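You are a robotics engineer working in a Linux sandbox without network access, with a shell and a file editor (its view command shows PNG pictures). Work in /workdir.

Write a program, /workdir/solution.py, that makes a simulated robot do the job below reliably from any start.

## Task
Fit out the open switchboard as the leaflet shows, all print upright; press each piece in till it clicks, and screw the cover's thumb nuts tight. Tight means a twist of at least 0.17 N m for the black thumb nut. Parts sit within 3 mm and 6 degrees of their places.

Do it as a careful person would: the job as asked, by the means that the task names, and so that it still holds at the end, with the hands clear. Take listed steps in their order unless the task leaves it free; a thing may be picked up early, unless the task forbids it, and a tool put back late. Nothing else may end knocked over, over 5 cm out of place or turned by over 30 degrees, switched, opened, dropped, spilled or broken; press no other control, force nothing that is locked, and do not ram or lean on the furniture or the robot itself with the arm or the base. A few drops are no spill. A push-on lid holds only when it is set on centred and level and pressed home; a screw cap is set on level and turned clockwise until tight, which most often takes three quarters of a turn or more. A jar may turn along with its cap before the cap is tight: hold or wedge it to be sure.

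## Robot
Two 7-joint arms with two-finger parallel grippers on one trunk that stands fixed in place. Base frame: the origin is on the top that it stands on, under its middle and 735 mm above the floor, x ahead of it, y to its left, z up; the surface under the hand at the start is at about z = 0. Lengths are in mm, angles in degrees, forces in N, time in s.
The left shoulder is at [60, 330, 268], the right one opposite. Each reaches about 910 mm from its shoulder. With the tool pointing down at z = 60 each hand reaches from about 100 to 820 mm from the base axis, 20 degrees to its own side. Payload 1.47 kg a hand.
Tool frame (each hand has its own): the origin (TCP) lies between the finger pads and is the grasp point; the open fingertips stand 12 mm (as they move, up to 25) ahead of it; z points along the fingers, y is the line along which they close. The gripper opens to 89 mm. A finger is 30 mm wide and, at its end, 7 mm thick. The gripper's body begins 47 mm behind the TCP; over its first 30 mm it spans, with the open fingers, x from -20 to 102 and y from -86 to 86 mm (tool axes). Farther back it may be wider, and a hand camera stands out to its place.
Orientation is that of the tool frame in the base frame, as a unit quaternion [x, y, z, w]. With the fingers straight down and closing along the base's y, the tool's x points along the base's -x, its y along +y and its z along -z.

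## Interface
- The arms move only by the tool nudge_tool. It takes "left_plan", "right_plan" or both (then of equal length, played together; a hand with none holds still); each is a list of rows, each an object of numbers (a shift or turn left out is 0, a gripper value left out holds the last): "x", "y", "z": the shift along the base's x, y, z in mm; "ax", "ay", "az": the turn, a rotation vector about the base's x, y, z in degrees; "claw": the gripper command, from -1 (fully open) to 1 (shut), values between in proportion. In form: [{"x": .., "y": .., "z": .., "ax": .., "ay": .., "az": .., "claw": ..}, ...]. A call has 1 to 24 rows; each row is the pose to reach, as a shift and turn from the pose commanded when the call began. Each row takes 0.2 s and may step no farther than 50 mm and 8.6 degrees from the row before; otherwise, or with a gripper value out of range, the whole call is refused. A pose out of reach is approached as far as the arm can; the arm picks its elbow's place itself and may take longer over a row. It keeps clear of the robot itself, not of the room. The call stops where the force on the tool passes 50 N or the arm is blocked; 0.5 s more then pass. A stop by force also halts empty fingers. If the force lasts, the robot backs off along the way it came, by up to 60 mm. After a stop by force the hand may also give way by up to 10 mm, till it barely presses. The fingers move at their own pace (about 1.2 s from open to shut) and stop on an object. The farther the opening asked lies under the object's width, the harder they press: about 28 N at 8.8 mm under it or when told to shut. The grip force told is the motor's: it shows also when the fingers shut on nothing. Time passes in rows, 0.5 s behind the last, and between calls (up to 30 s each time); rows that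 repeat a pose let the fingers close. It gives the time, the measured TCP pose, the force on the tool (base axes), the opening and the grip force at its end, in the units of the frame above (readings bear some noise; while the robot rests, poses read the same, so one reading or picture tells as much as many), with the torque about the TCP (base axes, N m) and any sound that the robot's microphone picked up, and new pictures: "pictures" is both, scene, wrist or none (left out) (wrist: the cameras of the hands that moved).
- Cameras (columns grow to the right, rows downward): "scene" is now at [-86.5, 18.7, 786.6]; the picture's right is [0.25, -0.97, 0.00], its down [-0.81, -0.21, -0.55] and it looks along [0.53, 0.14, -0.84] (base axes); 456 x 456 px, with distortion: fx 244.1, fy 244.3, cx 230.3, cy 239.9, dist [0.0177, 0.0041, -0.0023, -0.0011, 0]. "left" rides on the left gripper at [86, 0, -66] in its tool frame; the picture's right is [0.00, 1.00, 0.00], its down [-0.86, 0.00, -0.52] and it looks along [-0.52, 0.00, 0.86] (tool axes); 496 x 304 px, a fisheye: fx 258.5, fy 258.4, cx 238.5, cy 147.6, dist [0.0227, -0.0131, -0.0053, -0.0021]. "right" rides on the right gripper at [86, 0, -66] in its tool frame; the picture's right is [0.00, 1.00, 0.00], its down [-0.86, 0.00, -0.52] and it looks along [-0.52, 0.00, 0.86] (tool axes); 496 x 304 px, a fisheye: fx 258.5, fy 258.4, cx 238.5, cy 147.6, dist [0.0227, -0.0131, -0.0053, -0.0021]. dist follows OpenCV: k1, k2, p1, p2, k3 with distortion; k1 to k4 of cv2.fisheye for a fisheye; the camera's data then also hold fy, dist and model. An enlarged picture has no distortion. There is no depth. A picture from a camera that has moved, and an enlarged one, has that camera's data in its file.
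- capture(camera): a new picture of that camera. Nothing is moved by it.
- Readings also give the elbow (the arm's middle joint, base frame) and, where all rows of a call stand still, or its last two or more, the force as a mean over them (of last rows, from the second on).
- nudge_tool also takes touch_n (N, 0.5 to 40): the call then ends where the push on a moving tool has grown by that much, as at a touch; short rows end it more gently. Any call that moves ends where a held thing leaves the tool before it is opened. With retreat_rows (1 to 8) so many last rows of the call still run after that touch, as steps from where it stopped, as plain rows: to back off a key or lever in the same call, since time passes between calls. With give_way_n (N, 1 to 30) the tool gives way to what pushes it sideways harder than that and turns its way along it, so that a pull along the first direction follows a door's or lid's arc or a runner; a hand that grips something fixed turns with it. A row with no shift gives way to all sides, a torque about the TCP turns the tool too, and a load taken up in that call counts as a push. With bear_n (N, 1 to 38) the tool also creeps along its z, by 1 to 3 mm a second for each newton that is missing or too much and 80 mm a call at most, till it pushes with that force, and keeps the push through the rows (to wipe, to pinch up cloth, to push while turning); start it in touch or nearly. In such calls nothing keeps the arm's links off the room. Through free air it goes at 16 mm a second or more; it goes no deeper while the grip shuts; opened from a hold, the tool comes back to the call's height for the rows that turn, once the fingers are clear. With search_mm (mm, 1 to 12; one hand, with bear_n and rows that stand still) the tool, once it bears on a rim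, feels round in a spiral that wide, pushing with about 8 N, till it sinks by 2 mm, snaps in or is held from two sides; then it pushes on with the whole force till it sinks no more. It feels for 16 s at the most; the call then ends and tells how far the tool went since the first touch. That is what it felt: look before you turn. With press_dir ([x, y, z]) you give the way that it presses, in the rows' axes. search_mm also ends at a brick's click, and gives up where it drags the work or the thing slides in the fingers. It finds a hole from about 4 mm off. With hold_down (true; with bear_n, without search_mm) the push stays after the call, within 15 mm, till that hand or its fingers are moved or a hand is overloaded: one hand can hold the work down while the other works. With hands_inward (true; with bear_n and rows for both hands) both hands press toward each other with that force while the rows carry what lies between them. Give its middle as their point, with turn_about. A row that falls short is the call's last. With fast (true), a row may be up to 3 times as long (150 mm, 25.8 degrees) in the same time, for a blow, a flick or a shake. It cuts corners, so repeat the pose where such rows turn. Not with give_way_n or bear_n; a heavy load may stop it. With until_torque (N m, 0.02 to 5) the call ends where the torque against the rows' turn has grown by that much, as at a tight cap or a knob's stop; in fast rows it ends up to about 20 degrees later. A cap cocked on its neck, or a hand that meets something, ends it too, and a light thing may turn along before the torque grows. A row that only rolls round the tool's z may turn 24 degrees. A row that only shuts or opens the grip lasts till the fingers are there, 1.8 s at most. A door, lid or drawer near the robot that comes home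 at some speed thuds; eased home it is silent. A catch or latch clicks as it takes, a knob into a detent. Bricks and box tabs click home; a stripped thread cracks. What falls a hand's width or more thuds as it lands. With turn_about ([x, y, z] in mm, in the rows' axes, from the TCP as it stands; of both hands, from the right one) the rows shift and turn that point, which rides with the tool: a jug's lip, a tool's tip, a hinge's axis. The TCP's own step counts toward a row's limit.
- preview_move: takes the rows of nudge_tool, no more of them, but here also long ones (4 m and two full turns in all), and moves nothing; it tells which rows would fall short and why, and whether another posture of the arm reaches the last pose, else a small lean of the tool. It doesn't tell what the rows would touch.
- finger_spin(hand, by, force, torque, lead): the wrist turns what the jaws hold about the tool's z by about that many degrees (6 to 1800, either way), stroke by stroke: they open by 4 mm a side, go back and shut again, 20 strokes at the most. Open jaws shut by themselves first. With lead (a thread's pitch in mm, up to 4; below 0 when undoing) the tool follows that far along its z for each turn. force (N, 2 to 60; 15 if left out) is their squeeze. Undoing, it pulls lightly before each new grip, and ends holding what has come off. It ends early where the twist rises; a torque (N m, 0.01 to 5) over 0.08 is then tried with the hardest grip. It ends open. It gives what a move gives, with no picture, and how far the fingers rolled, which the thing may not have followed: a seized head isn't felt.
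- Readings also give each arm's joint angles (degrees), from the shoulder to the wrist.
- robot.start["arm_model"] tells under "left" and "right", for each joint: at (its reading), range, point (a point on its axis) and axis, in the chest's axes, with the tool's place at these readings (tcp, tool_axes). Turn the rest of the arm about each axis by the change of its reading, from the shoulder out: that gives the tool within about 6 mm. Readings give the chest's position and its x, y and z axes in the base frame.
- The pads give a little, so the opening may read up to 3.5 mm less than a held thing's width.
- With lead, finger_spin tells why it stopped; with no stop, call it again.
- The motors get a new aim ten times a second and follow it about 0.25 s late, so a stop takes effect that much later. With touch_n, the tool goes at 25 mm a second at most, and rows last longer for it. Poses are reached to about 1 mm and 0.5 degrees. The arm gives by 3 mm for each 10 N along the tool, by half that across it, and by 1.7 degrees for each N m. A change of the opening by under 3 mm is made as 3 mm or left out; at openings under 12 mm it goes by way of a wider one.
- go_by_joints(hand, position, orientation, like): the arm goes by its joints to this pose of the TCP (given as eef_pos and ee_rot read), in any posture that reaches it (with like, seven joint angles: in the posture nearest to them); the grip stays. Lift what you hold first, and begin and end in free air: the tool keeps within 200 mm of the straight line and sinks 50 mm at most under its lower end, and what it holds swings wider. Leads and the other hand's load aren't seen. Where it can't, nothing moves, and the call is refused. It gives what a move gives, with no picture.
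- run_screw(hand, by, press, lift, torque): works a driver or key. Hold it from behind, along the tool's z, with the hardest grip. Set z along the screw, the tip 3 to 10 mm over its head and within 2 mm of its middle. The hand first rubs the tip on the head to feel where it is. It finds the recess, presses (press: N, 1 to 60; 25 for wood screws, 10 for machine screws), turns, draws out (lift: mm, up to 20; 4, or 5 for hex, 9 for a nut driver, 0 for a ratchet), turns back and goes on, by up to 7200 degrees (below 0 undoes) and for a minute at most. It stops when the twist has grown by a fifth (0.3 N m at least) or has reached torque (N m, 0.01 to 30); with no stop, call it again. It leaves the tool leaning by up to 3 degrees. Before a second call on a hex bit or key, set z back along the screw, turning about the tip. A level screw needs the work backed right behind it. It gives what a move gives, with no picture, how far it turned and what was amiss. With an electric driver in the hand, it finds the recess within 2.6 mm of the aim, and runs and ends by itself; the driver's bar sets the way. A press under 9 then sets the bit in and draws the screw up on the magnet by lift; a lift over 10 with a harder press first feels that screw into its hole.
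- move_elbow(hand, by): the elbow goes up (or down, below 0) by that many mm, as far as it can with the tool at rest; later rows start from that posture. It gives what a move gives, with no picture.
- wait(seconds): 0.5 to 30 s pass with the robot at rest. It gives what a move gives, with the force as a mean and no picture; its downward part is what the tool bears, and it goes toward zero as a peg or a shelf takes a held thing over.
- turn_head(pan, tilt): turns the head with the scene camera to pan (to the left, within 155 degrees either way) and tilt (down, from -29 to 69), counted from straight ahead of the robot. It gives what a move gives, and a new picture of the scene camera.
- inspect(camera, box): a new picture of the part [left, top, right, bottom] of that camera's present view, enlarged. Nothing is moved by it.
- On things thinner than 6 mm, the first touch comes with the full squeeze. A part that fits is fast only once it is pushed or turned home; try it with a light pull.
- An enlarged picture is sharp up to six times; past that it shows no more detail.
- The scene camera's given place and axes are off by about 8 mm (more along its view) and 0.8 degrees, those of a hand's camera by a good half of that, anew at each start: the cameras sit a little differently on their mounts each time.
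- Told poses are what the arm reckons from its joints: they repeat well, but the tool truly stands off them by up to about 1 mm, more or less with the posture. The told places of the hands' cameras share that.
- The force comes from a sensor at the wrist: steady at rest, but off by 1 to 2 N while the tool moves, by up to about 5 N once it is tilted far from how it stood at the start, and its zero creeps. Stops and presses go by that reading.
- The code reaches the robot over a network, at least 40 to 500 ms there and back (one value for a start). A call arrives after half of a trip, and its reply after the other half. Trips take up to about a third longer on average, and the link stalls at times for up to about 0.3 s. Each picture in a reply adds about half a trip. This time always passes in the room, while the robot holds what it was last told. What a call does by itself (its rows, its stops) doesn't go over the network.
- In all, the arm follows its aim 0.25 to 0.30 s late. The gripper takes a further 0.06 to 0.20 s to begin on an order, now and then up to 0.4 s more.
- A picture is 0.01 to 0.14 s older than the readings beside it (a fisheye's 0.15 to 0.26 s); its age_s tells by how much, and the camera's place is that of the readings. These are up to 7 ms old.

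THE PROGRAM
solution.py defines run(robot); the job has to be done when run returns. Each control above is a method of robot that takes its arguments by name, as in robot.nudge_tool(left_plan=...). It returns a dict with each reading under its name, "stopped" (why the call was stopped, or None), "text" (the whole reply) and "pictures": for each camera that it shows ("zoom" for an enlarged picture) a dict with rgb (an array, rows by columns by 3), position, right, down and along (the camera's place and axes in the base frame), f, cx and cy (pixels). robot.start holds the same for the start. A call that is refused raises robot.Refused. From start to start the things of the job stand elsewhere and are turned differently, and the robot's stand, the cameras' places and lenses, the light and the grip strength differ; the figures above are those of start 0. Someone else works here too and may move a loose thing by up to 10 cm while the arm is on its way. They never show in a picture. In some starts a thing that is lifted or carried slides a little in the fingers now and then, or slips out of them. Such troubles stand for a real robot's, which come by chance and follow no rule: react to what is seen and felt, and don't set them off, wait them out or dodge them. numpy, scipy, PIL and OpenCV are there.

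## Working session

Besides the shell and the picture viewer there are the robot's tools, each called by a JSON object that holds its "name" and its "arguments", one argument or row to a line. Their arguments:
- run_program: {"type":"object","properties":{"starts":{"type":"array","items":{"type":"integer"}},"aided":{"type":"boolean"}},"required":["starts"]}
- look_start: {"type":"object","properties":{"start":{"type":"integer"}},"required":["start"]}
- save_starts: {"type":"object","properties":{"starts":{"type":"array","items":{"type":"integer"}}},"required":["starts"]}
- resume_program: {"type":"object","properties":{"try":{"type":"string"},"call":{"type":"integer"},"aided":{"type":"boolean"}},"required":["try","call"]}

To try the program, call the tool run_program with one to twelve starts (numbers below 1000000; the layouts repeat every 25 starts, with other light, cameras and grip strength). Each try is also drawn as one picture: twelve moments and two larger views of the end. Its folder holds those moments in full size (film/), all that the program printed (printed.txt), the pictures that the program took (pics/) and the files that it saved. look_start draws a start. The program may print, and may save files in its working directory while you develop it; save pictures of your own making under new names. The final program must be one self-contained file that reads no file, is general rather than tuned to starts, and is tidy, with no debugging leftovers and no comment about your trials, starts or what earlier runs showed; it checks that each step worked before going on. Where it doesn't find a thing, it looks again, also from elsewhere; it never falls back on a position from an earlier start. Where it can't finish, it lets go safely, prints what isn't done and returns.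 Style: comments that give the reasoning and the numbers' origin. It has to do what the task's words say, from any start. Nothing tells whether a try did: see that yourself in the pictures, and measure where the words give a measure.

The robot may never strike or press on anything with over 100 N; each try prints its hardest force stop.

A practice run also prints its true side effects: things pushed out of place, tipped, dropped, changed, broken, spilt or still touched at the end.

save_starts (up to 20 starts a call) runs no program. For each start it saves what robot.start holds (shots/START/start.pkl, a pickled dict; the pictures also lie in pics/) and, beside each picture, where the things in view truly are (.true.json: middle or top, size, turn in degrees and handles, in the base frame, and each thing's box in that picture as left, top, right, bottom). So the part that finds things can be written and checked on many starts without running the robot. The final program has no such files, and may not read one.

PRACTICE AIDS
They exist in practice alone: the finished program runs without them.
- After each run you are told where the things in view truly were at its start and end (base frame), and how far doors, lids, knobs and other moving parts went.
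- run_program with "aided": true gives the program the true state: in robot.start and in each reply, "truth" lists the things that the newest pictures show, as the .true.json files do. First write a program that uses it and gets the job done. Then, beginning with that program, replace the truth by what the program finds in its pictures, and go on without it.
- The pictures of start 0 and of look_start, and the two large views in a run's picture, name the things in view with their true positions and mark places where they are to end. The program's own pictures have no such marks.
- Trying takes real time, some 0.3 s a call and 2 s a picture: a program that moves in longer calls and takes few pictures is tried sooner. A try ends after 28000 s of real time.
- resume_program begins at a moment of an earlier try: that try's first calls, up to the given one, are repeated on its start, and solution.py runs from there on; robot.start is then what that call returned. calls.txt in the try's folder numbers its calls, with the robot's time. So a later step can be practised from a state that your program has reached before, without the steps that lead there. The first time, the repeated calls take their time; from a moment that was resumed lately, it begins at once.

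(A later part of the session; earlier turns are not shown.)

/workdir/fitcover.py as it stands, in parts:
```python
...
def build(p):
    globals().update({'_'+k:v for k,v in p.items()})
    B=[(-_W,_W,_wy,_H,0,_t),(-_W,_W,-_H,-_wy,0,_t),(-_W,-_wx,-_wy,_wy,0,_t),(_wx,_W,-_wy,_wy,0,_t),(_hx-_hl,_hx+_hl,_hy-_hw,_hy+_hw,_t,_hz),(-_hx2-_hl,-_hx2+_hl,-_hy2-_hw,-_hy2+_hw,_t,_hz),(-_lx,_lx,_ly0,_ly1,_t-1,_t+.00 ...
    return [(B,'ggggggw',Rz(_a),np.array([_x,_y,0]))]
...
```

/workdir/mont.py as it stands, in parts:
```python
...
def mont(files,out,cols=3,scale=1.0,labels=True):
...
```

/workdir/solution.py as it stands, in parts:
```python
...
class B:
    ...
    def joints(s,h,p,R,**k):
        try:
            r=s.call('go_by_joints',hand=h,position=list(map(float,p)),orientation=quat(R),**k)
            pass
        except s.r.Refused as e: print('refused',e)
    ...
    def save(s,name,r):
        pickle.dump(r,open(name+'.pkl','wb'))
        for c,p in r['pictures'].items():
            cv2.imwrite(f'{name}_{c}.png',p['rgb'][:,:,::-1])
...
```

View /workdir/v/a.png

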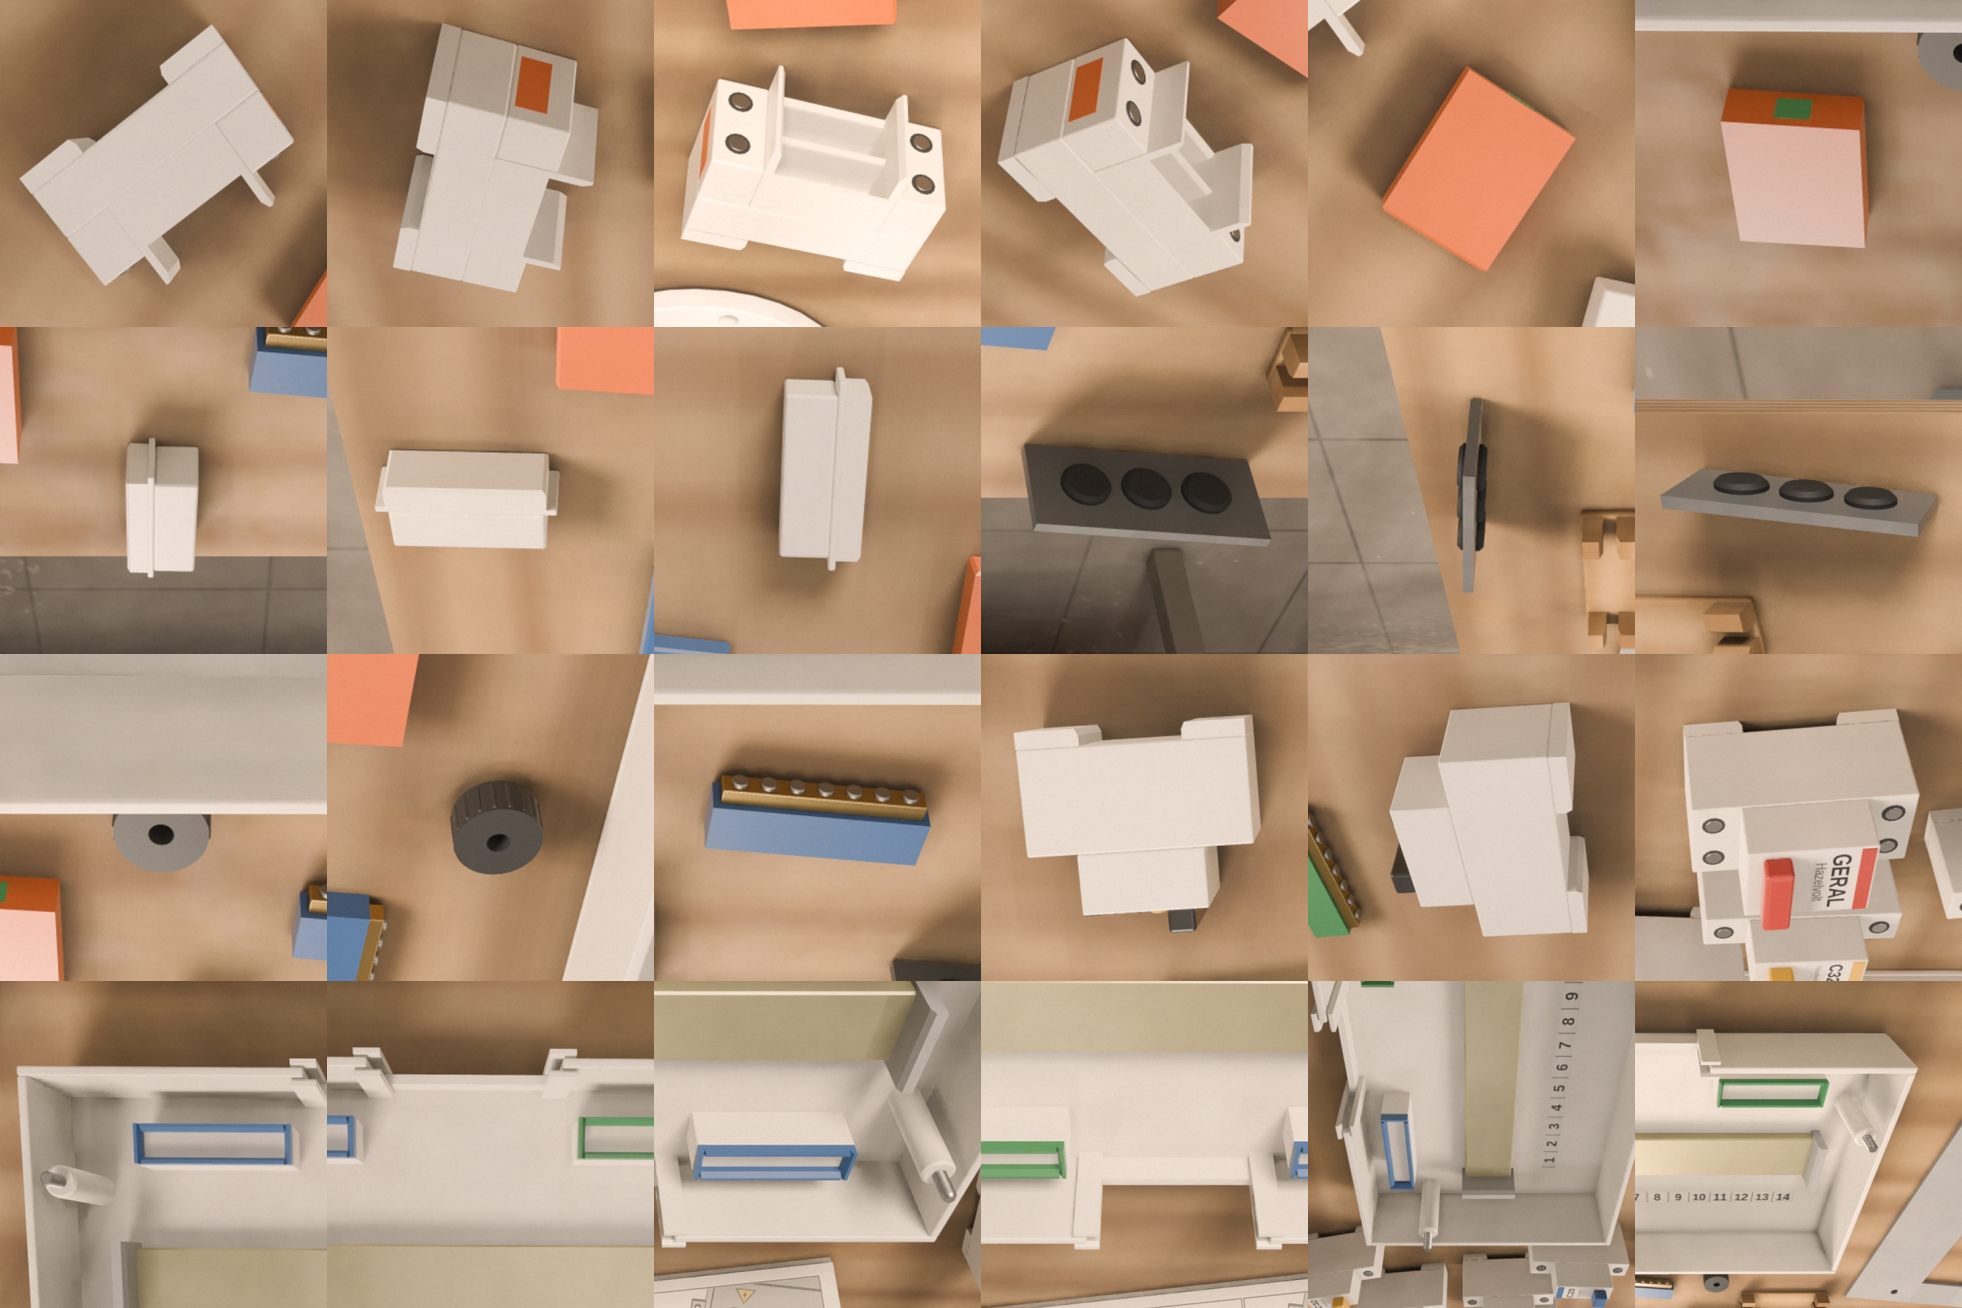

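```bash
mkdir -p /workdir/src; cd /workdir
cat > build.sh <<'E'
#!/bin/bash
cd /workdir; python3 - <<'P'
import glob
open('sol.py','w').write('\n\n'.join(open(f).read() for f in sorted(glob.glob('src/[0-9]*.py'))))
P
if [ "$1" = go ]; then cp sol.py solution.py; elif [ -n "$1" ]; then cat sol.py $1 > solution.py; fi
E
chmod +x build.sh
cat > src/1_frames.py <<'E'
"""Fits out the switchboard as its leaflet shows.

Both hand cameras are calibrated on the switchboard itself, then every piece is found by
fitting its measured shape to the pictures.  The left hand fits all pieces from above.  A piece
that lies on its side is picked by the right hand and handed over; one that is out of reach or
hemmed in is first moved to a free spot.  Lengths are in mm, angles in degrees, forces in N.
"""
import functools
import itertools

import cv2
import numpy as np
from numpy.linalg import inv, norm
from scipy.optimize import least_squares
from scipy.spatial.transform import Rotation

# ---------------------------------------------------------------------------------------------
# Frames: a pose is a 4 x 4 matrix.
# ---------------------------------------------------------------------------------------------
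AXES = X, Y, Z = np.eye(3)


def frame(at=(0, 0, 0), turn=(0, 0, 0)):
    """The pose with this origin and this rotation vector."""
    pose = np.eye(4)
    pose[:3, :3] = Rotation.from_rotvec(turn, degrees=True).as_matrix()
    pose[:3, 3] = at
    return pose


def from_axes(at, x, y, z):
    return np.vstack([np.column_stack([x, y, z, at]), [0, 0, 0, 1]]).astype(float)


def put(pose, points):
    """Points of the pose's own frame, in the outer frame."""
    return np.asarray(points) @ pose[:3, :3].T + pose[:3, 3]


def turned(pose, about, turn):
    """The pose turned about a point; point and rotation vector are in the outer frame."""
    return frame(about, turn) @ frame(-np.asarray(about)) @ pose


def turn_between(a, b):
    """The rotation vector, in the outer frame, that takes pose a to pose b."""
    return Rotation.from_matrix(b[:3, :3] @ a[:3, :3].T).as_rotvec(degrees=True)


def unit(v):
    return v / (norm(v, axis=-1, keepdims=True) + 1e-9)
E
cat > src/2_shapes.py <<'E'
# ---------------------------------------------------------------------------------------------
# Shapes.  All sizes are measured from enlarged pictures, to about 0.2 mm.
# ---------------------------------------------------------------------------------------------
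COLOURS = WOOD, WHITE, DARK, ORANGE, RED, YELLOW, GREEN, BLUE, KHAKI, METAL = range(10)


class Solid:
    """A shape made of blocks (colour, x0, x1, y0, y1, z0, z1), with an eighth entry for the
    axis of a round one.  A later block paints over an earlier one, which makes labels."""

    def __init__(self, blocks, step=3.0):
        spans = np.array([block[1:7] for block in blocks], float).reshape(-1, 3, 2)
        self.mid, self.half = spans.mean(2), np.ptp(spans, axis=2) / 2
        self.paint = np.array([block[0] for block in blocks])
        self.radial = np.array([1 - AXES[b[7]] if len(b) > 7 else 0 * X for b in blocks])
        self.low, self.high = spans.min((0, 2)), spans.max((0, 2))
        self.centre, self.radius = (self.low + self.high) / 2, norm(self.high - self.low) / 2
        self.step = step

    def block_at(self, points):
        """The index of the last block that holds each point, or -1."""
        q = (points[:, None] - self.mid) / self.half
        inside = (abs(q) < 1).all(2) & (norm(q * self.radial, axis=2) < 1)
        return np.where(inside, np.arange(len(self.mid)), -1).max(1)

    def _grid(self, block, fixed):
        """Points on a block with the given axes held at +-1, and the normals of those faces."""
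        counts = np.ceil(2 * self.half[block] / self.step).astype(int)
        ticks = [[fixed[a]] if a in fixed else (np.arange(n) + .5) / n * 2 - 1
                 for a, n in enumerate(counts)]
        q = np.array(list(itertools.product(*ticks)), float)
        radial = self.radial[block]
        outward = unit(q * radial)
        q = q * (1 - radial) + outward * abs(q * radial).max(1, keepdims=True)
        normals = [outward if radial[a] else np.tile(AXES[a] * side, (len(q), 1))
                   for a, side in fixed.items()]
        return self.mid[block] + q * self.half[block], normals

    @functools.cached_property
    def faces(self):
        """Points on the outer faces: position, normal, colour and the area each stands for."""
        found = []
        for block, axis, side in itertools.product(range(len(self.mid)), range(3), (-1, 1)):
            p, (n,) = self._grid(block, {axis: side})
            area = 4 * self.half[block].prod() / self.half[block, axis] / len(p)
            bare = (self.block_at(p + .02 * n) < 0) & (self.block_at(p - .02 * n) == block)
            found.append(np.c_[p, n, np.tile([self.paint[block], area], (len(p), 1))][bare])
        found = np.vstack(found)
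        return found[:, :3], found[:, 3:6], found[:, 6].astype(int), found[:, 7]

    @functools.cached_property
    def edges(self):
        """Points on creases and colour borders: position and the two faces' normals."""
        found = []
        for block, a in itertools.product(range(len(self.mid)), range(3)):
            b = (a + 1) % 3
            if self.half[block, (a + 2) % 3] < .7 or self.radial[block, [a, b]].all():
                continue
            for sa, sb in itertools.product((-1, 1), repeat=2):
                p, (n, m) = self._grid(block, {a: sa, b: sb})
                around = np.array([self.block_at(p + .02 * (i * n + j * m))
                                   for i, j in ((-1, -1), (-1, 1), (1, -1), (1, 1))])
                around = np.sort(np.where(around < 0, -1, self.paint[around]), 0)
                filled = (around >= 0).sum(0)
                shows = (filled % 2 == 1) | (filled == 2) & (around[2] != around[3])
                # Only a ridge is seen from where one of its own faces is; the ray test
                # decides for the others.
                found.append(np.c_[p, n, m, filled == 1][shows])
        found = np.vstack(found)
        return found[:, :3], found[:, 3:6], found[:, 6:9], found[:, 9] > 0

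    @functools.cached_property
    def skin(self):
        return np.vstack([self.faces[0], self.edges[0]])

    def hides(self, points, eye):
        """Whether the solid lies between each point and the eye (both in its own frame)."""
        ray = (eye - points).astype(np.float32)
        start = (points + .4 * unit(ray)).astype(np.float32)
        half = self.half * (1 - .3 * self.radial)  # the square inside a round block
        enter, leave = 0., 1.
        for a in range(3):
            pace = 1 / (ray[:, a, None] + 1e-6)
            middle = (self.mid[:, a].astype(np.float32) - start[:, a, None]) * pace
            spread = half[:, a].astype(np.float32) * abs(pace)
            enter, leave = np.maximum(enter, middle - spread), np.minimum(leave, middle + spread)
        return (enter < leave).any(1)

    def distance(self, points):
        """How far each point (in its own frame) is from the blocks; below 0 inside."""
        out = abs(points[:, None] - self.mid) - self.half
        return (norm(np.maximum(out, 0), axis=2) + np.minimum(out.max(2), 0)).min(1)


def rod(colour, x, y, radius, z0, z1):
    return colour, x - radius, x + radius, y - radius, y + radius, z0, z1, 2


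def module_body(half):
    """A rail module up to its shoulders.  The frames of all pieces have x along the rail, y
    towards the box's back wall and z up from their underside."""
    poles = (0,) if half < 10 else (-9, 9)
    return ([(WHITE, -half, half, -40, 40, 6, 44)]
            + [(WHITE, -half, half, 18 * s, 40 * s, 0, 6) for s in (-1, 1)]
            + [rod(METAL, x, y, 4, 43.7, 44) for x in poles for y in (-31, 31)])


def switch(half, colour):
    return Solid(module_body(half) + [
        (WHITE, -half, half, -22.4, 22.4, 44, 66),
        (colour, .7 - half, half - .7, 16.6, 21.7, 65.7, 66),
        (colour, 2.4 - half, half - 2.4, -16.7, -7.3, 66, 74.5)])


def surge_base():
    walls = [(WHITE, x0, x1, -20, 20, 22, 44) for x0, x1 in ((-17.8, -16), (-1.5, 1.5), (16, 17.8))]
    ends = [(WHITE, -17.8, 17.8, y0 * s, y1 * s, 22, top)
            for s in (-1, 1) for y0, y1, top in ((20, 40, 44), (20, 22.5, 56))]
    return Solid([(WHITE, -17.8, 17.8, -40, 40, 6, 22)] + walls + ends + module_body(17.8)[1:]
                 + [(ORANGE, -10, 10, -40, -39.7, 29, 39)])


def terminal_bar(colour):
    return Solid([(colour, -32, 32, -5.5, 5.5, 0, 16.2), (METAL, -29.8, 29.8, -3.2, 3.2, 16.2, 21.1)])


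STUDS = (-146.3, 45.6), (146.3, 45.6)
BOX_TOP = 52.1
SHAPES = {
    "blue bar": terminal_bar(BLUE),
    "green bar": terminal_bar(GREEN),
    "entry plate": Solid([(DARK, -40, 40, -2, 2, 0, 35)]
                         + [(DARK, x - 9.5, x + 9.5, -5, 5, 8, 27, 1) for x in (-23, 0, 23)]),
    "main switch": switch(17.8, RED),
    "leakage switch": switch(17.8, DARK),
    "surge base": surge_base(),
    "cartridge": Solid([(ORANGE, -6.9, 6.9, -19.4, 19.4, 0, 49.8),
                        (GREEN, -4, 4, -5, 5, 49.5, 49.8)]),
    "green breaker": switch(8.8, GREEN),
    "blue breaker": switch(8.8, BLUE),
    "yellow breaker": switch(8.8, YELLOW),
    "cover": Solid([(WHITE, -162, 162, 23.5 * s, 93 * s, 0, 3) for s in (-1, 1)]
                   + [(WHITE, 128.5 * s, 162 * s, -23.5, 23.5, 0, 3) for s in (-1, 1)]
                   + [(WHITE, 45 * s, 95 * s, 56.5 * s, 63.5 * s, 3, 22) for s in (-1, 1)]
                   + [rod(METAL, x, y, 3.75, 2.7, 3) for x, y in STUDS]
                   + [rod(YELLOW, 110, -72, 7, 2.7, 3)], step=5),
    "nut": Solid([rod(DARK, 0, 0, 12.5, 0, 17)], step=2),
    "blank": Solid([(WHITE, -8.5, 8.5, -22.4, 22.4, 0, 23), (WHITE, -8.5, 8.5, -26.3, 26.3, 8, 10)],
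                   step=2),
}
BOX = Solid(
    [(WHITE, -162, 162, -93, 93, 0, 4), (WHITE, -162, 162, -93, -89, 4, BOX_TOP),
     (WHITE, -41, 41, 89, 93, 4, 17.5), (KHAKI, -127, 127, -17.5, 17.5, 4, 11.5)]
    + [block for s, colour in ((-1, BLUE), (1, GREEN)) for block in (
        (WHITE, 158 * s, 162 * s, -89, 89, 4, BOX_TOP),              # end wall
        (WHITE, 41 * s, 162 * s, 89, 93, 4, BOX_TOP),                # back wall beside the slot
        (WHITE, 35 * s, 46 * s, 93.6, 96.8, 17.5, BOX_TOP),          # the slot's guides
        (WHITE, 35 * s, 46 * s, 85.4, 88.5, 17.5, BOX_TOP),
        (WHITE, 127 * s, 133 * s, -20, 20, 4, 26.5),                 # the rail's end stop
        (WHITE, 49.6 * s, 120.5 * s, 55.7, 73.1, 4, 25.2),           # the bar's holder and its rim
        (colour, 49.6 * s, 120.5 * s, 55.7, 58, 25.2, 31.3),
        (colour, 49.6 * s, 120.5 * s, 70.8, 73.1, 25.2, 31.3),
        (colour, 49.6 * s, 52 * s, 58, 70.8, 25.2, 31.3),
        (colour, 118.1 * s, 120.5 * s, 58, 70.8, 25.2, 31.3),
        rod(WHITE, 146.3 * s, 45.6, 6.5, 4, BOX_TOP),                # post and stud
        rod(METAL, 146.3 * s, 45.6, 3, BOX_TOP, 65.5),
        (METAL, 162 * s, 184 * s, -11, 11, 0, 3))],                  # the tab it is screwed down by
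    step=5)


def fingertip(opening):
    """How far the fingertips stand ahead of the TCP: they swing on an arc as they close."""
    return 25 - .0029 * (opening - 22) ** 2


@functools.lru_cache(None)
def gripper(opening, sweep=0):
    """The hand in its tool frame, drawn out backwards by the way it comes along z."""
    inner, tip = opening / 2, fingertip(opening)
    blocks = [(-22, 28, -54, 54, -150, -47), (-53, 0, -18, 18, -118, -79),  # body, its rear box
              (28, 109, -14, 14, -98, -63), (-45, 45, -45, 45, -250, -150)]  # camera, wrist
    for s in (-1, 1):
        blocks += [(-15, 15, s * inner, s * (inner + 7), tip - 39, tip),             # pad
                   (-8, 8, s * (inner + 7), s * (inner + 13), tip - 43, tip - 7),    # its backing
                   (-12, 12, s * inner, s * (inner + 18), tip - 50, tip - 36),       # knuckle
                   (-12, 12, s * max(inner - 10, 0), s * (inner + 35), -70, tip - 47),  # links
                   (-12, 12, 0, s * max(55, inner + 45), -90, tip - 58)]
    return Solid([(DARK, *b[:4], b[4] - sweep, b[5]) for b in blocks], step=6)
E
cat > src/3_vision.py <<'E'
# ---------------------------------------------------------------------------------------------
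# Pictures: colours, edges, and fitting a shape to them.
# ---------------------------------------------------------------------------------------------
# Each colour as a few shades: mean and spread of (log brightness, log red/green, log blue/green)
# against the picture's white.  Several shades cover shadow and the glare on top faces.
SHADES = [
    (WOOD, -.35, .22, -.33, .3, .07, .09),
    (WHITE, -.1, 0, 0, .2, .035, .045), (WHITE, -.5, .05, -.08, .2, .04, .06),
    (DARK, -1.2, 0, 0, .3, .08, .08),
    (ORANGE, -.25, .65, -.5, .3, .2, .25), (ORANGE, -.05, .3, -.1, .15, .1, .07),
    (RED, -.4, .9, 0, .3, .3, .1),
    (YELLOW, -.15, .17, -.7, .25, .07, .2),
    (GREEN, -.6, -.5, -.4, .35, .25, .2),
    (BLUE, -.5, -.35, .3, .35, .2, .15),
    (KHAKI, -.25, .02, -.28, .2, .04, .07),
]


@functools.cache
def colour_table():
    """For 64 levels each of red, green and blue (white is 40): the chance of each colour."""
    rgb = np.log((np.indices((64, 64, 64)).reshape(3, -1).T + 1.5) / 41.5)
    look = np.c_[rgb.mean(1), rgb[:, 0] - rgb[:, 1], rgb[:, 2] - rgb[:, 1]]
    table = np.zeros((len(look), len(COLOURS)), np.float32)
    for colour, *shade in SHADES:
        off = (((look - shade[:3]) / shade[3:]) ** 2).sum(1)
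        table[:, colour] += (1 + off / 8) ** -5.5 / np.prod(shade[3:]) ** .5  # Student's t
    table /= table.sum(1, keepdims=True)
    table[:, METAL] = .5  # it mirrors whatever is near, so it speaks neither for nor against
    return (table * 255).astype(np.uint8)


class Camera:
    """A hand camera: how it truly sits against its told place, and its colour cast."""

    def __init__(self):
        self.error, self.white = np.eye(4), None

    def balance(self, views):
        """The white pieces are the bluest things on the wooden top."""
        pixels = np.vstack([view.rgb[::4, ::4].reshape(-1, 3) for view in views]).astype(float)
        low, high = np.percentile(pixels[:, 2], (90, 98))
        self.white = pixels[(pixels[:, 2] >= low) & (pixels[:, 2] <= high)].mean(0)


class View:
    """An enlarged picture (these have no distortion) and the hands that may stand in it."""

    def __init__(self, picture, camera, hands):
        self.rgb, self.camera, self.hands = picture["rgb"], camera, hands
        u, _, vt = np.linalg.svd(np.column_stack([picture[k] for k in ("right", "down", "along")]))
        self.told = from_axes(picture["position"], *(u @ vt).T)
        self.f, self.centre = picture["f"], np.array([picture["cx"], picture["cy"]])
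        self.size = np.array(self.rgb.shape[1::-1])

    @property
    def pose(self):
        return self.told @ self.camera.error

    def project(self, points):
        """Pixels of base-frame points, and the millimetres that a pixel spans there."""
        q = put(inv(self.pose), points)
        scale = np.maximum(q[:, 2], 1) / self.f
        return q[:, :2] / scale[:, None] + self.centre, scale

    @functools.cached_property
    def colours(self):
        smooth = cv2.GaussianBlur(self.rgb.astype(np.float32), (0, 0), .8)
        level = np.clip(smooth * (40 / self.camera.white) + .5, 0, 63).astype(np.int32)
        return colour_table()[level @ np.array([4096, 64, 1], np.int32)]

    @functools.cached_property
    def slopes(self):
        """Gradients across and down; the root evens out their size in light and shade."""
        smooth = cv2.GaussianBlur(np.sqrt(self.rgb.astype(np.float32) * 255), (0, 0), 1)
        return [cv2.Sobel(smooth, -1, *d, scale=1 / 8) for d in ((1, 0), (0, 1))]

    def sees(self, points, things):
        """Which base-frame points are in the picture and behind no hand and none of things."""
        pixels, _ = self.project(points)
        seen = ((pixels > 3) & (pixels < self.size - 4)).all(1)
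        eye = self.pose[:3, 3]
        for solid, pose in things + self.hands:
            rays, to = unit(points - eye), put(pose, solid.centre) - eye
            near = seen & (to @ to - (rays @ to) ** 2 < solid.radius ** 2)
            if near.any():
                back = inv(pose)
                seen[near] = ~solid.hides(put(back, points[near]), put(back, eye))
        return seen


def edge_clues(view, solid, pose, others, reach):
    """For each edge point in sight: how the picture's edge moves with a shift and a turn of the
    solid about its centre, and where within reach (mm) the picture has edges, and how clear."""
    local, n, m, ridge = solid.edges
    eye = view.pose[:3, 3]
    sight = unit(put(inv(pose), eye) - local)
    points, along = put(pose, local), np.cross(n, m)
    # An edge seen nearly end on has no direction in the picture.
    use = (~ridge | (np.maximum((sight * n).sum(1), (sight * m).sum(1)) > 0)) \
        & (abs((sight * along).sum(1)) < .97)
    use[use] = view.sees(points[use], [(solid, pose)] + others)
    if use.sum() < 8:
        return None
    points, along = points[use], along[use] @ pose[:3, :3].T
    across = unit(np.cross(along, points - eye))
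    pixels, scale = view.project(points)
    step = view.project(points + across)[0] - pixels
    tangent = unit(view.project(points + along)[0] - pixels)
    offsets = np.linspace(-reach, reach, int(np.clip(2.5 * reach / scale.mean(), 9, 41)))
    where = (pixels[:, None] + offsets[:, None] * step[:, None]).astype(np.float32)
    gx, gy = (cv2.remap(g, where, None, cv2.INTER_CUBIC) for g in view.slopes)
    tx, ty = tangent.T[:, :, None, None].astype(np.float32)
    strength = norm(gy * tx - gx * ty, axis=2) - norm(gx * tx + gy * ty, axis=2)
    a, b, c = strength[:, :-2], strength[:, 1:-1], strength[:, 2:]
    found = offsets[1:-1] + (offsets[1] - offsets[0]) * (a - c) / np.minimum(a - 2 * b + c, -1e-6) / 2
    clarity = np.where((b > a) & (b >= c), np.clip((b - 1) / 8, 0, 1), 0)  # grain stays under 1
    best = np.argsort(-clarity, 1)[:, :5]
    lever = np.radians(np.cross(points - put(pose, solid.centre), across))
    return (np.c_[across, lever], np.take_along_axis(np.clip(found, -reach, reach), best, 1),
            np.take_along_axis(clarity, best, 1), scale)


def fit(views, solid, pose, others=(), loose=(5, 5, 5, 5, 5, 5), axes=np.eye(4), reaches=(5, 2.5, 1.5)):
    """The pose near the given one at which the solid's edges lie on the pictures' edges, and
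    the share of its edges that then do.  loose is how far it is expected to be off, as a shift
    along and a turn about the given axes."""
    basis = np.kron(np.eye(2), axes[:3, :3])
    prior = basis @ np.diag(np.array(loose, float) ** -2) @ basis.T
    total, share = np.zeros(6), 0.
    for reach in reaches:
        clues = [edge_clues(view, solid, pose, list(others), reach) for view in views]
        clues = [clue for clue in clues if clue]
        if not clues:
            return pose, 0.
        moves, found, clarity, scale = map(np.concatenate, zip(*clues))
        change = np.zeros(6)
        # Every edge in reach pulls, weighted by how near it is, and that nearness is asked for
        # more and more strictly; so a wrong first match doesn't stick.
        for spread in np.geomspace(reach / 2, reach / 5, 8):
            spread = np.maximum(spread, .7 * scale)[:, None]
            match = clarity * np.exp(-((found - (moves @ change)[:, None]) / spread) ** 2 / 2)
            weight = match / (match.sum(1, keepdims=True) + .1) / spread ** 2
            weight *= .2  # neighbouring points share their errors: five count as one
            change = np.linalg.solve(moves.T @ (moves * weight.sum(1)[:, None]) + prior,
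                                     moves.T @ (weight * found).sum(1) - prior @ total)
        total += change
        pose = frame(change[:3]) @ turned(pose, put(pose, solid.centre), change[3:])
        miss = (found - (moves @ change)[:, None]) / np.maximum(.6, scale)[:, None]
        share = (np.minimum(2 * clarity, 1) * np.exp(-miss ** 2 / 2)).max(1).mean()
    return pose, share


def colour_votes(views, solid, pose, others=()):
    """For each colour: the area in sight (mm2, summed over the views) that should have it, and
    how much of that does."""
    local, normals, paint, area = solid.faces
    points = put(pose, local)
    due, met = np.zeros((2, len(COLOURS)))
    for view in views:
        facing = (unit(put(inv(pose), view.pose[:3, 3]) - local) * normals).sum(1)
        use = facing > .1
        use[use] = view.sees(points[use], [(solid, pose)] + list(others))
        column, row = np.rint(view.project(points[use])[0]).astype(int).T
        shown = area[use] * facing[use]
        due += np.bincount(paint[use], shown, len(COLOURS))
        met += np.bincount(paint[use], shown * view.colours[row, column, paint[use]] / 255, len(COLOURS))
    return due, met


class Slices:
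    """Level cuts through the room: how far all the views agree that a spot has a colour.  A top
    face shows sharply in the cut at its own height and is blurred in all others."""
    CELL = 2.0

    def __init__(self, views, middle, radius):
        self.views, self.cuts = views, {}
        self.corner = np.array(middle[:2]) - radius
        self.count = int(2 * radius / self.CELL)
        self.masks = []
        for view in views:
            mask = np.full(view.size[::-1], 255, np.uint8)
            rows, columns = np.indices(view.size[::-1] // 8) * 8 + 4
            rays = np.c_[(np.c_[columns.ravel(), rows.ravel()] - view.centre) / view.f,
                         np.ones(rows.size)]
            blocked = ~view.sees(put(view.pose, rays * 150), []).reshape(rows.shape)
            blocked = cv2.dilate(blocked.astype(np.uint8), np.ones((3, 3)))
            mask[cv2.resize(blocked, tuple(view.size), interpolation=cv2.INTER_NEAREST) > 0] = 0
            self.masks.append(mask)

    def cut(self, height, colour):
        key = 3 * round(height / 3), colour
        if key not in self.cuts:
            shape = self.count, self.count
            total, number, least = np.zeros(shape, np.float32), np.zeros(shape, np.float32), np.full(shape, 255, np.uint8)
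            for view, mask in zip(self.views, self.masks):
                plane = np.array([[self.CELL, 0, self.corner[0]], [0, self.CELL, self.corner[1]],
                                  [0, 0, key[0]], [0, 0, 1]])
                lens = np.array([[view.f, 0, view.centre[0]], [0, view.f, view.centre[1]], [0, 0, 1]])
                chance, seen = cv2.split(cv2.warpPerspective(
                    cv2.merge([view.colours[..., colour], mask]), lens @ inv(view.pose)[:3] @ plane,
                    shape, flags=cv2.INTER_LINEAR | cv2.WARP_INVERSE_MAP))
                seen = seen == 255
                total += chance * seen
                number += seen
                least = np.where(seen, np.minimum(least, chance), least)
            self.cuts[key] = np.where(number > 0, (total / np.maximum(number, 1) + least) / 510, 0)
        return self.cuts[key]

    def search(self, solid, rest, wanted, within=None):
        """The poses, made from rest by a turn about z and a level shift, where the solid's top
        faces have their colours and a rim around them has not; the best first."""
        spots, paint, weight = top_pattern(solid, rest)
        cuts = [self.cut(z, colour) for z, colour in zip(spots[:, 2], paint)]
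        anchor = spots[0] * [1, 1, 0]
        start = cuts[0] > .35
        if within is not None:
            start &= within
        stride = 1 if start.sum() < 4000 else 2 if solid.radius < 100 else 3
        cells = np.argwhere(start[::stride, ::stride]) * stride @ [self.count, 1]
        yaws = np.radians(np.arange(0, 360, min(6, 200 / solid.radius)))
        dx, dy = (spots - anchor).T[:2, :, None] / self.CELL
        shifts = (np.rint(dx * np.sin(yaws) + dy * np.cos(yaws)) * self.count
                  + np.rint(dx * np.cos(yaws) - dy * np.sin(yaws))).astype(np.int32)
        cell, yaw = (a.ravel().astype(np.int32) for a in np.meshgrid(cells, np.arange(len(yaws))))
        score = np.zeros(len(cell), np.float32)
        for k, cut in enumerate(cuts):
            score += weight[k] * cut.take(cell + shifts[k][yaw], mode="clip")
            if k in (8, 16, 32) and len(score) > 4000:  # drop the hopeless early
                keep = np.argpartition(-score, len(score) // 6)[:max(4000, len(score) // 6)]
                cell, yaw, score = cell[keep], yaw[keep], score[keep]
        poses, taken = [], []
        for k in np.argsort(-score)[:1500]:
            if score[k] < .25 or len(poses) == wanted:
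                break
            at = self.corner + self.CELL * np.array(divmod(cell[k], self.count)[::-1])
            facing = np.exp(1j * yaws[yaw[k]])
            middle = complex(*at) - facing * complex(*anchor[:2])
            if all(abs(middle - m) > 8 or abs(facing - f) > .5 for m, f in taken):
                taken.append((middle, facing))
                poses.append((score[k], frame([middle.real, middle.imag, 0], Z * np.degrees(yaws[yaw[k]])) @ rest))
        return poses


def top_pattern(solid, rest):
    """Spots on the faces that show from above (weights add to 1) and spots 4 mm outside of them
    (weights add to -1), with their colours."""
    local, normals, paint, area = solid.faces
    back = inv(rest)
    eye = put(back, [0, 0, 1e5])
    up = (normals @ rest[2, :3] > .8) & ~solid.hides(local, eye) & (paint != METAL)
    spots, paint, area = put(rest, local[up]), paint[up], area[up]
    # A small patch of colour says more than its area.
    area = area / np.bincount(paint, area)[paint] ** .6
    rim = np.vstack([spots + 4 * np.array([np.cos(a), np.sin(a), 0]) for a in np.arange(4) * np.pi / 2])
    outside = (solid.distance(put(back, rim - Z)) > 2) & ~solid.hides(put(back, rim), eye)
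    dice = np.random.default_rng(0)
    count = 40 if solid.radius < 100 else 100
    inner = dice.choice(len(spots), count, p=area / area.sum())
    outer = dice.choice(np.flatnonzero(outside), count)
    # The first spot anchors the search: it is the one deepest inside the top faces.
    depth = norm(spots[inner, None] - rim[outside][::3], axis=2).min(1)
    inner = np.roll(inner, -int(np.argmax(depth + 10 * (paint[inner] != WHITE))))
    return (np.stack([spots[inner], rim[outer]], 1).reshape(-1, 3),
            np.c_[paint[inner], np.tile(paint, 4)[outer]].ravel(), np.tile([1, -1], count) / count)
E
cat > tv.py <<'E'
"""offline helpers"""
import pickle,glob,time,sys,cv2,numpy as np,mont
from sol import *
np.set_printoptions(precision=2,suppress=True,linewidth=200)
def load(d):
    cams={'left':Camera(),'right':Camera()};V=[]
    for f in sorted(glob.glob(d+'/[lr]?.pkl')):
        r=pickle.load(open(f,'rb'));p,R=r['tool'];v=View(r['pictures']['zoom'],cams[r['hand']],[(gripper(89),from_axes(p,*R.T))]);v.name=f[-6:-4];V.append(v)
    for c in cams.values(): c.balance([v for v in V if v.camera is c])
    return V,cams
PAL=np.array([(150,110,70),(255,255,255),(0,0,0),(255,130,0),(255,0,0),(255,255,0),(0,200,0),(0,80,255),(170,190,120),(255,0,255)],np.uint8)
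def classes(v): return PAL[v.colours[...,:METAL].argmax(2)][:,:,::-1].copy()
def draw(v,things,k=2,col=(255,0,255)):
    im=cv2.resize(v.rgb[:,:,::-1],None,fx=k,fy=k,interpolation=cv2.INTER_CUBIC)
    for s,T in things:
        P=put(T,s.edges[0]);P=P[v.sees(P,list(things))]
        for q in v.project(P)[0]: cv2.circle(im,(int((q[0]+.5)*k*16-8),int((q[1]+.5)*k*16-8)),12,col,-1,cv2.LINE_AA,4)
    return im
E
./build.sh; cat > t3.py <<'E'
from tv import *
ims=[]
for s in (0,1,2,4,6,9):
    V,c=load(f'runs/012_start{s}');print(s,c['left'].white,c['right'].white)
    ims+=[classes(V[k]) for k in (2,5,6,9,10)]
mont.mont(ims,'v/a.png',5,.7)
for n,s in list(SHAPES.items())+[('box',BOX)]: print(n,len(s.faces[0]),len(s.edges[0]),end='; ')
E
time python3 t3.py
```

```text
0 [188.02 175.9  164.73] [165.65 156.93 148.94]
1 [176.   171.81 162.65] [225.16 220.88 212.25]
2 [218.12 203.27 190.41] [213.56 200.26 187.49]
4 [204.91 199.36 191.8 ] [195.68 201.03 197.6 ]
6 [187.27 187.63 185.87] [200.22 197.75 192.78]
9 [170.88 166.92 162.39] [194.   196.79 192.25]
blue bar 600 228; green bar 600 228; entry plate 1070 332; main switch 2402 504; leakage switch 2402 504; surge base 2744 654; cartridge 745 154; green breaker 1714 372; blue breaker 1714 372; yellow breaker 1714 372; cover 4466 820; nut 806 104; blank 1262 228; box 10693 2120; 
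real	0m1.212s
user	0m1.188s
sys	0m0.151s
```

View /workdir/v/a.png

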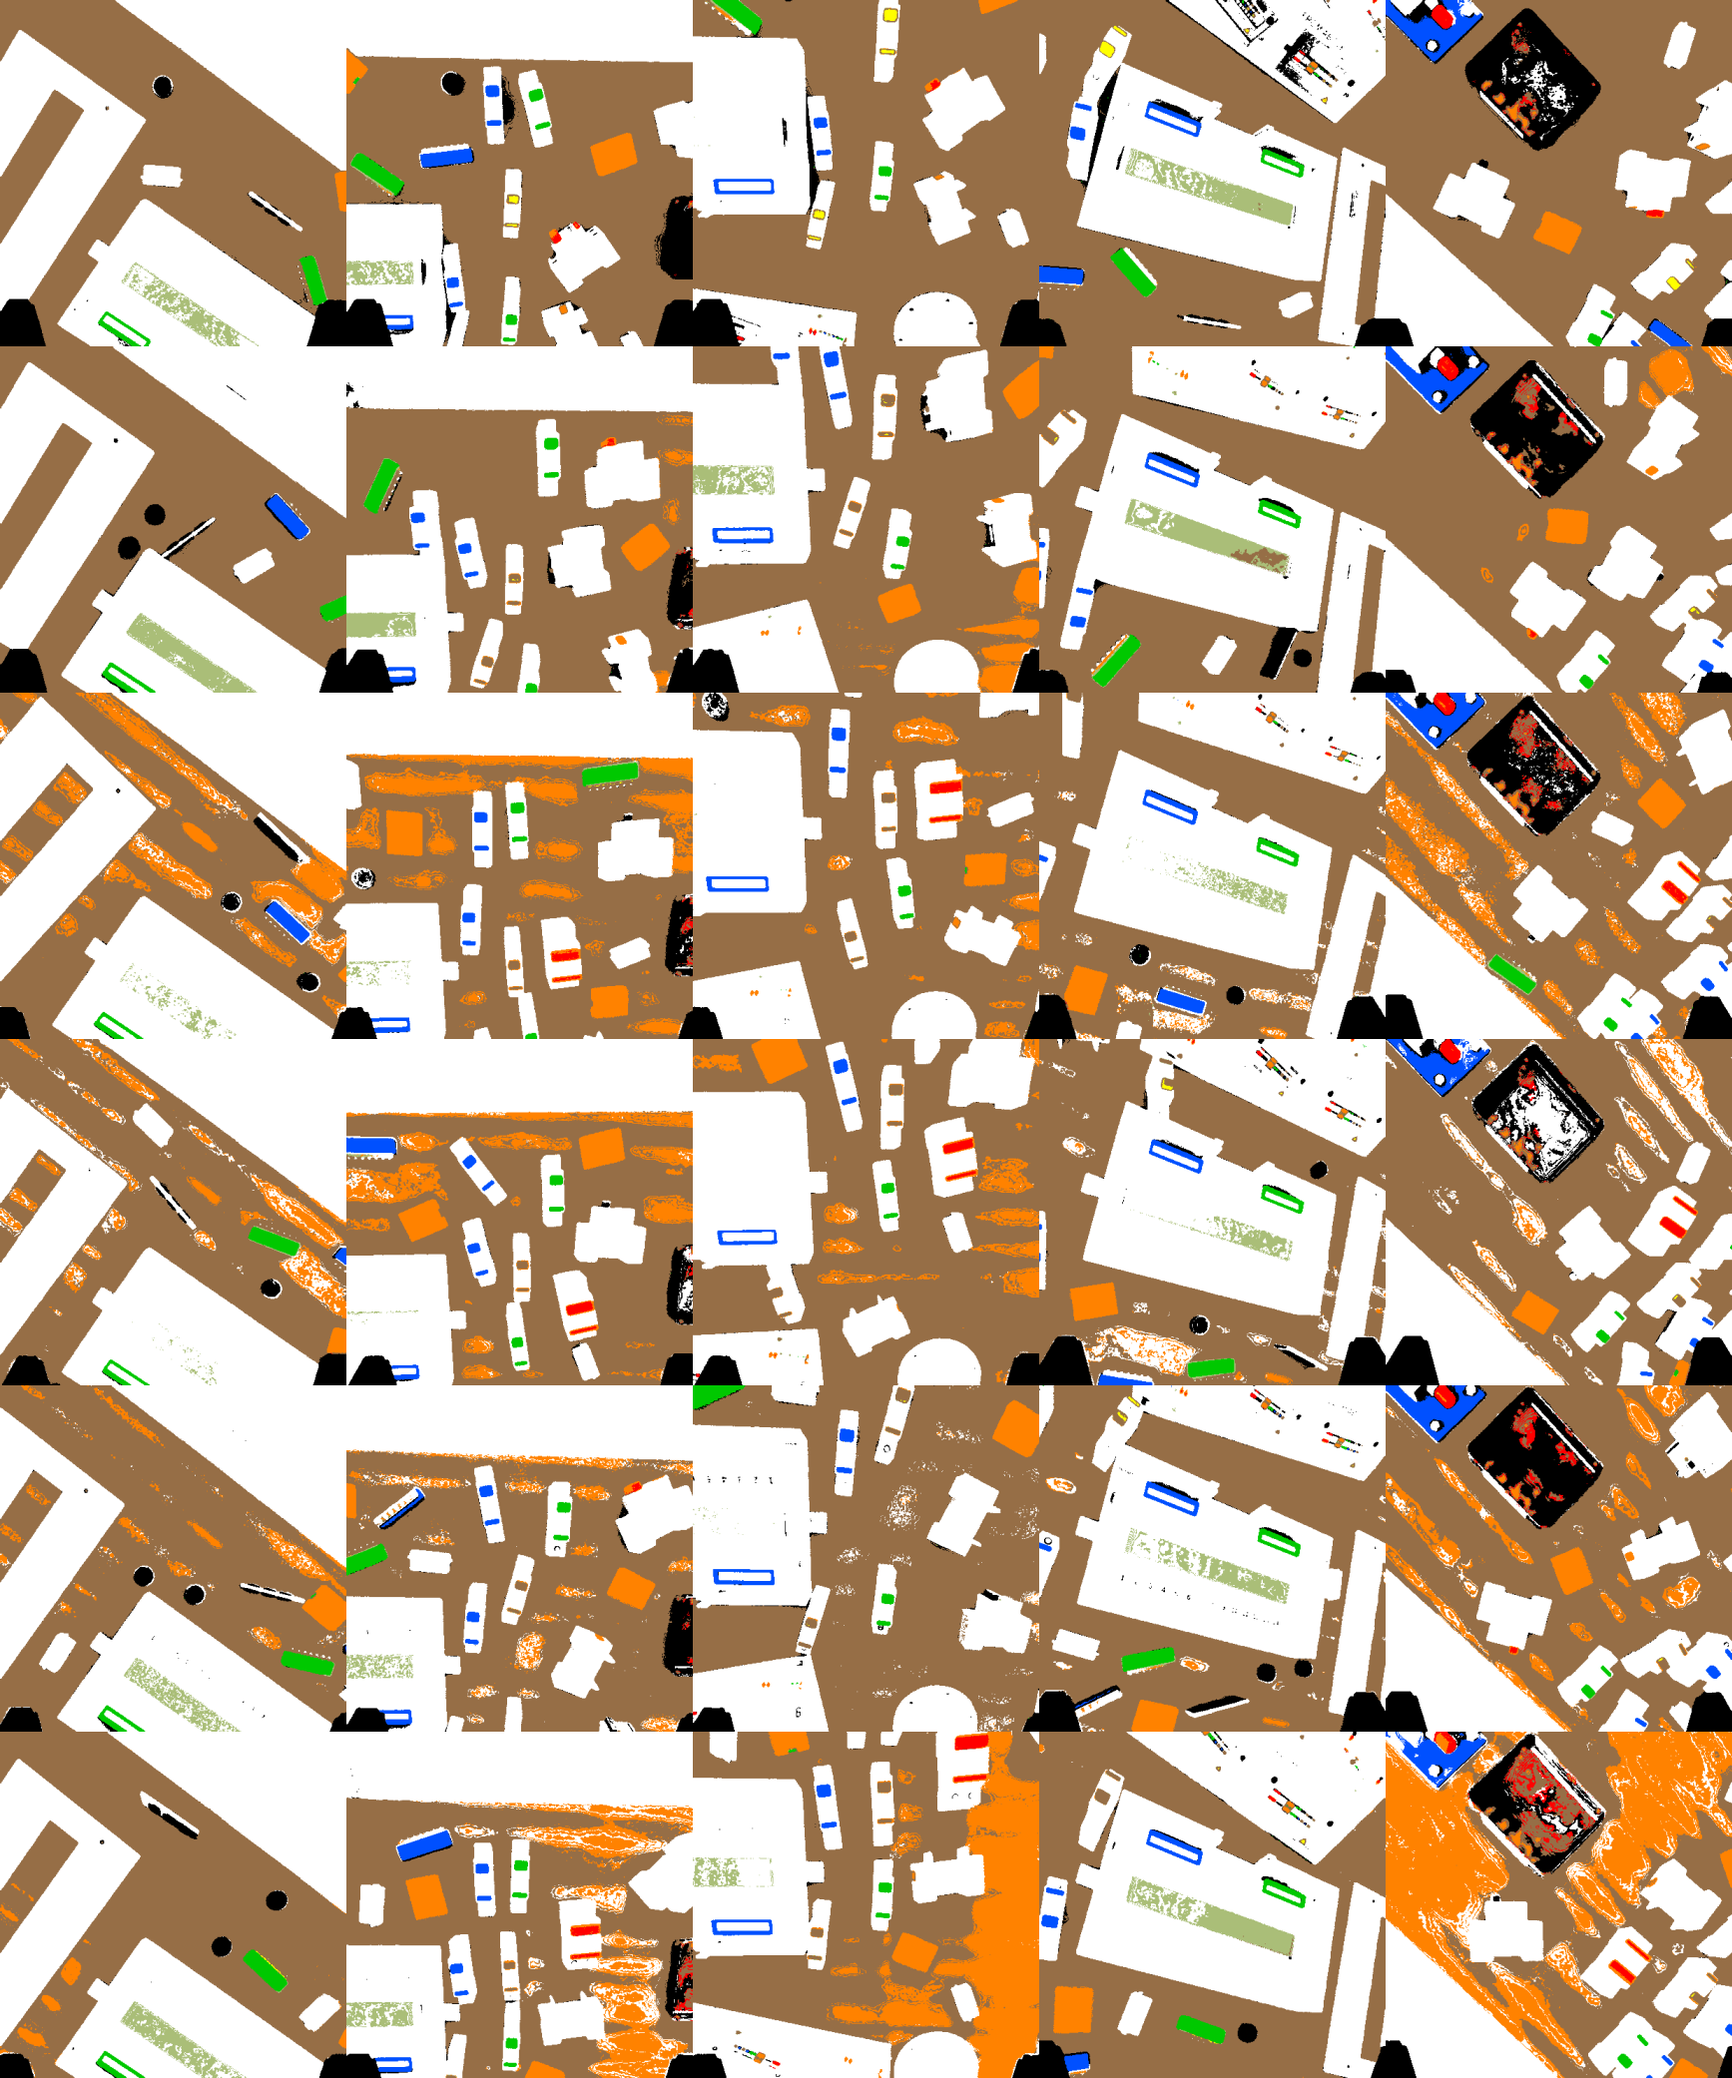

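```bash
cd /workdir; cat > src/4_finding.py <<'E'
# ---------------------------------------------------------------------------------------------
# Finding the switchboard, and the cameras' errors with it.
# ---------------------------------------------------------------------------------------------
BENCH_MIDDLE, BENCH_RADIUS = (480, 300), 540  # all of the bench that the arms can reach
ON_TOP = 5, 5, .01, .01, .01, 5  # how loose the pose of a thing is that stands flat


def calibrate(views):
    """Finds the box and corrects the cameras' places by it.  The box stands flat on the top and
    its size is known, so views from all round leave only one way for each camera to sit."""
    cameras = list({id(view.camera): view.camera for view in views}.values())
    rough = Slices(views, BENCH_MIDDLE, BENCH_RADIUS).search(BOX, np.eye(4), 1)
    if not rough:
        return None
    box, spots = rough[0][1], BOX.edges[0][::25]
    for first in (True, False):
        sightings = []
        for view in views:
            pixels = view.project(put(box, spots))[0]
            inside = ((pixels > 0) & (pixels < view.size)).all(1)
            if inside.mean() < .5:
                continue
            start, reaches = box, (2.5, 1.5)
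            if first:  # an uncorrected camera is too far off for the edges alone
                near = Slices([view], box[:3, 3], 230).search(BOX, np.eye(4), 1)
                start, reaches = near[0][1] if near else box, (8, 6, 4, 3, 2, 1.5)
            pose, share = fit([view], BOX, start, loose=(8, 8, 8, .7, .7, 3), reaches=reaches)
            if share > .5:
                sightings.append((view, spots[inside], view.project(put(pose, spots[inside]))[0]))
        if {id(view.camera) for view, _, _ in sightings} != set(map(id, cameras)):
            return None

        def misses(x):
            for camera, error in zip(cameras, x[3:].reshape(-1, 6)):
                camera.error = frame(error[:3], error[3:])
            pose = frame([*x[:2], 0], Z * x[2])
            return np.concatenate(
                [(view.project(put(pose, local))[0] - pixels).ravel() for view, local, pixels in sightings]
                + [x[3:] / np.tile([5, 5, 5, .5, .5, .5], len(cameras))])  # the errors' stated size

        guess = np.r_[box[:2, 3], turn_between(np.eye(4), box)[2], np.zeros(6 * len(cameras))]
        best = least_squares(misses, guess, loss="soft_l1").x
        spread = misses(best)
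        box = frame([*best[:2], 0], Z * best[2])
    return box if np.median(abs(spread)) < 1 else None
E
./build.sh; cat > t3.py <<'E'
from tv import *
import sol
out={}
for d in [f'runs/012_start{s}' for s in range(12)]+['runs/011_start19']:
    V,c=load(d);t=time.time();b=calibrate(V)
    if b is None: print(d,'FAILED');continue
    print(d[-8:],b[:2,3],turn_between(np.eye(4),b)[2].round(2),*[np.r_[k.error[:3,3],turn_between(np.eye(4),k.error)] for k in c.values()],round(time.time()-t,1))
    L=[]
    for v in V:
        p,sh=fit([v],BOX,b,loose=(2,2,.01,.01,.01,.01),reaches=(2.5,1.5));L.append('%s %.1f,%.1f,%.2f'%(v.name,*(p-b)[:2,3],sh))
    print('    ',' '.join(L[:6]+L[7:10]));out[d]=b,{h:k.error for h,k in c.items()}
pickle.dump(out,open('cal.pkl','wb'))
E
time python3 t3.py
```

```text
runs/012_start0 FAILED
runs/012_start1 FAILED
runs/012_start2 FAILED
runs/012_start3 FAILED
runs/012_start4 FAILED
runs/012_start5 FAILED
runs/012_start6 FAILED
runs/012_start7 FAILED
runs/012_start8 FAILED
runs/012_start9 FAILED
runs/012_start10 FAILED
runs/012_start11 FAILED
runs/011_start19 FAILED
real	0m3.683s
user	0m4.738s
sys	0m0.390s
```

```bash
cd /workdir; cat > t4.py <<'E'
from tv import *
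V,c=load('runs/012_start0');S=Slices(V,BENCH_MIDDLE,BENCH_RADIUS)
sp,pa,w=top_pattern(BOX,np.eye(4));print(sp[:6],np.bincount(pa[::2]),np.bincount(pa[1::2]))
r=S.search(BOX,np.eye(4),3);print([(s,p[:2,3],turn_between(np.eye(4),p)[2]) for s,p in r])
mont.mont([cv2.cvtColor((S.cut(z,k)[::-1]*255).astype(np.uint8),8) for z,k in((3,WHITE),(51,WHITE),(12,KHAKI))],'v/a.png',3,1)
E
python3 t4.py
```

```text
[[  -4.98  -85.66    4.  ]
 [ -75.6    60.85   31.3 ]
 [-129.6   -46.5     4.  ]
 [ 103.96   75.95   31.3 ]
 [ 109.66   46.5     4.  ]
 [ -56.69   75.95   31.3 ]] [ 0 46  0  0  0  0 15 11 28] [ 0 22  0  0  0  0 36 42]
[]
```

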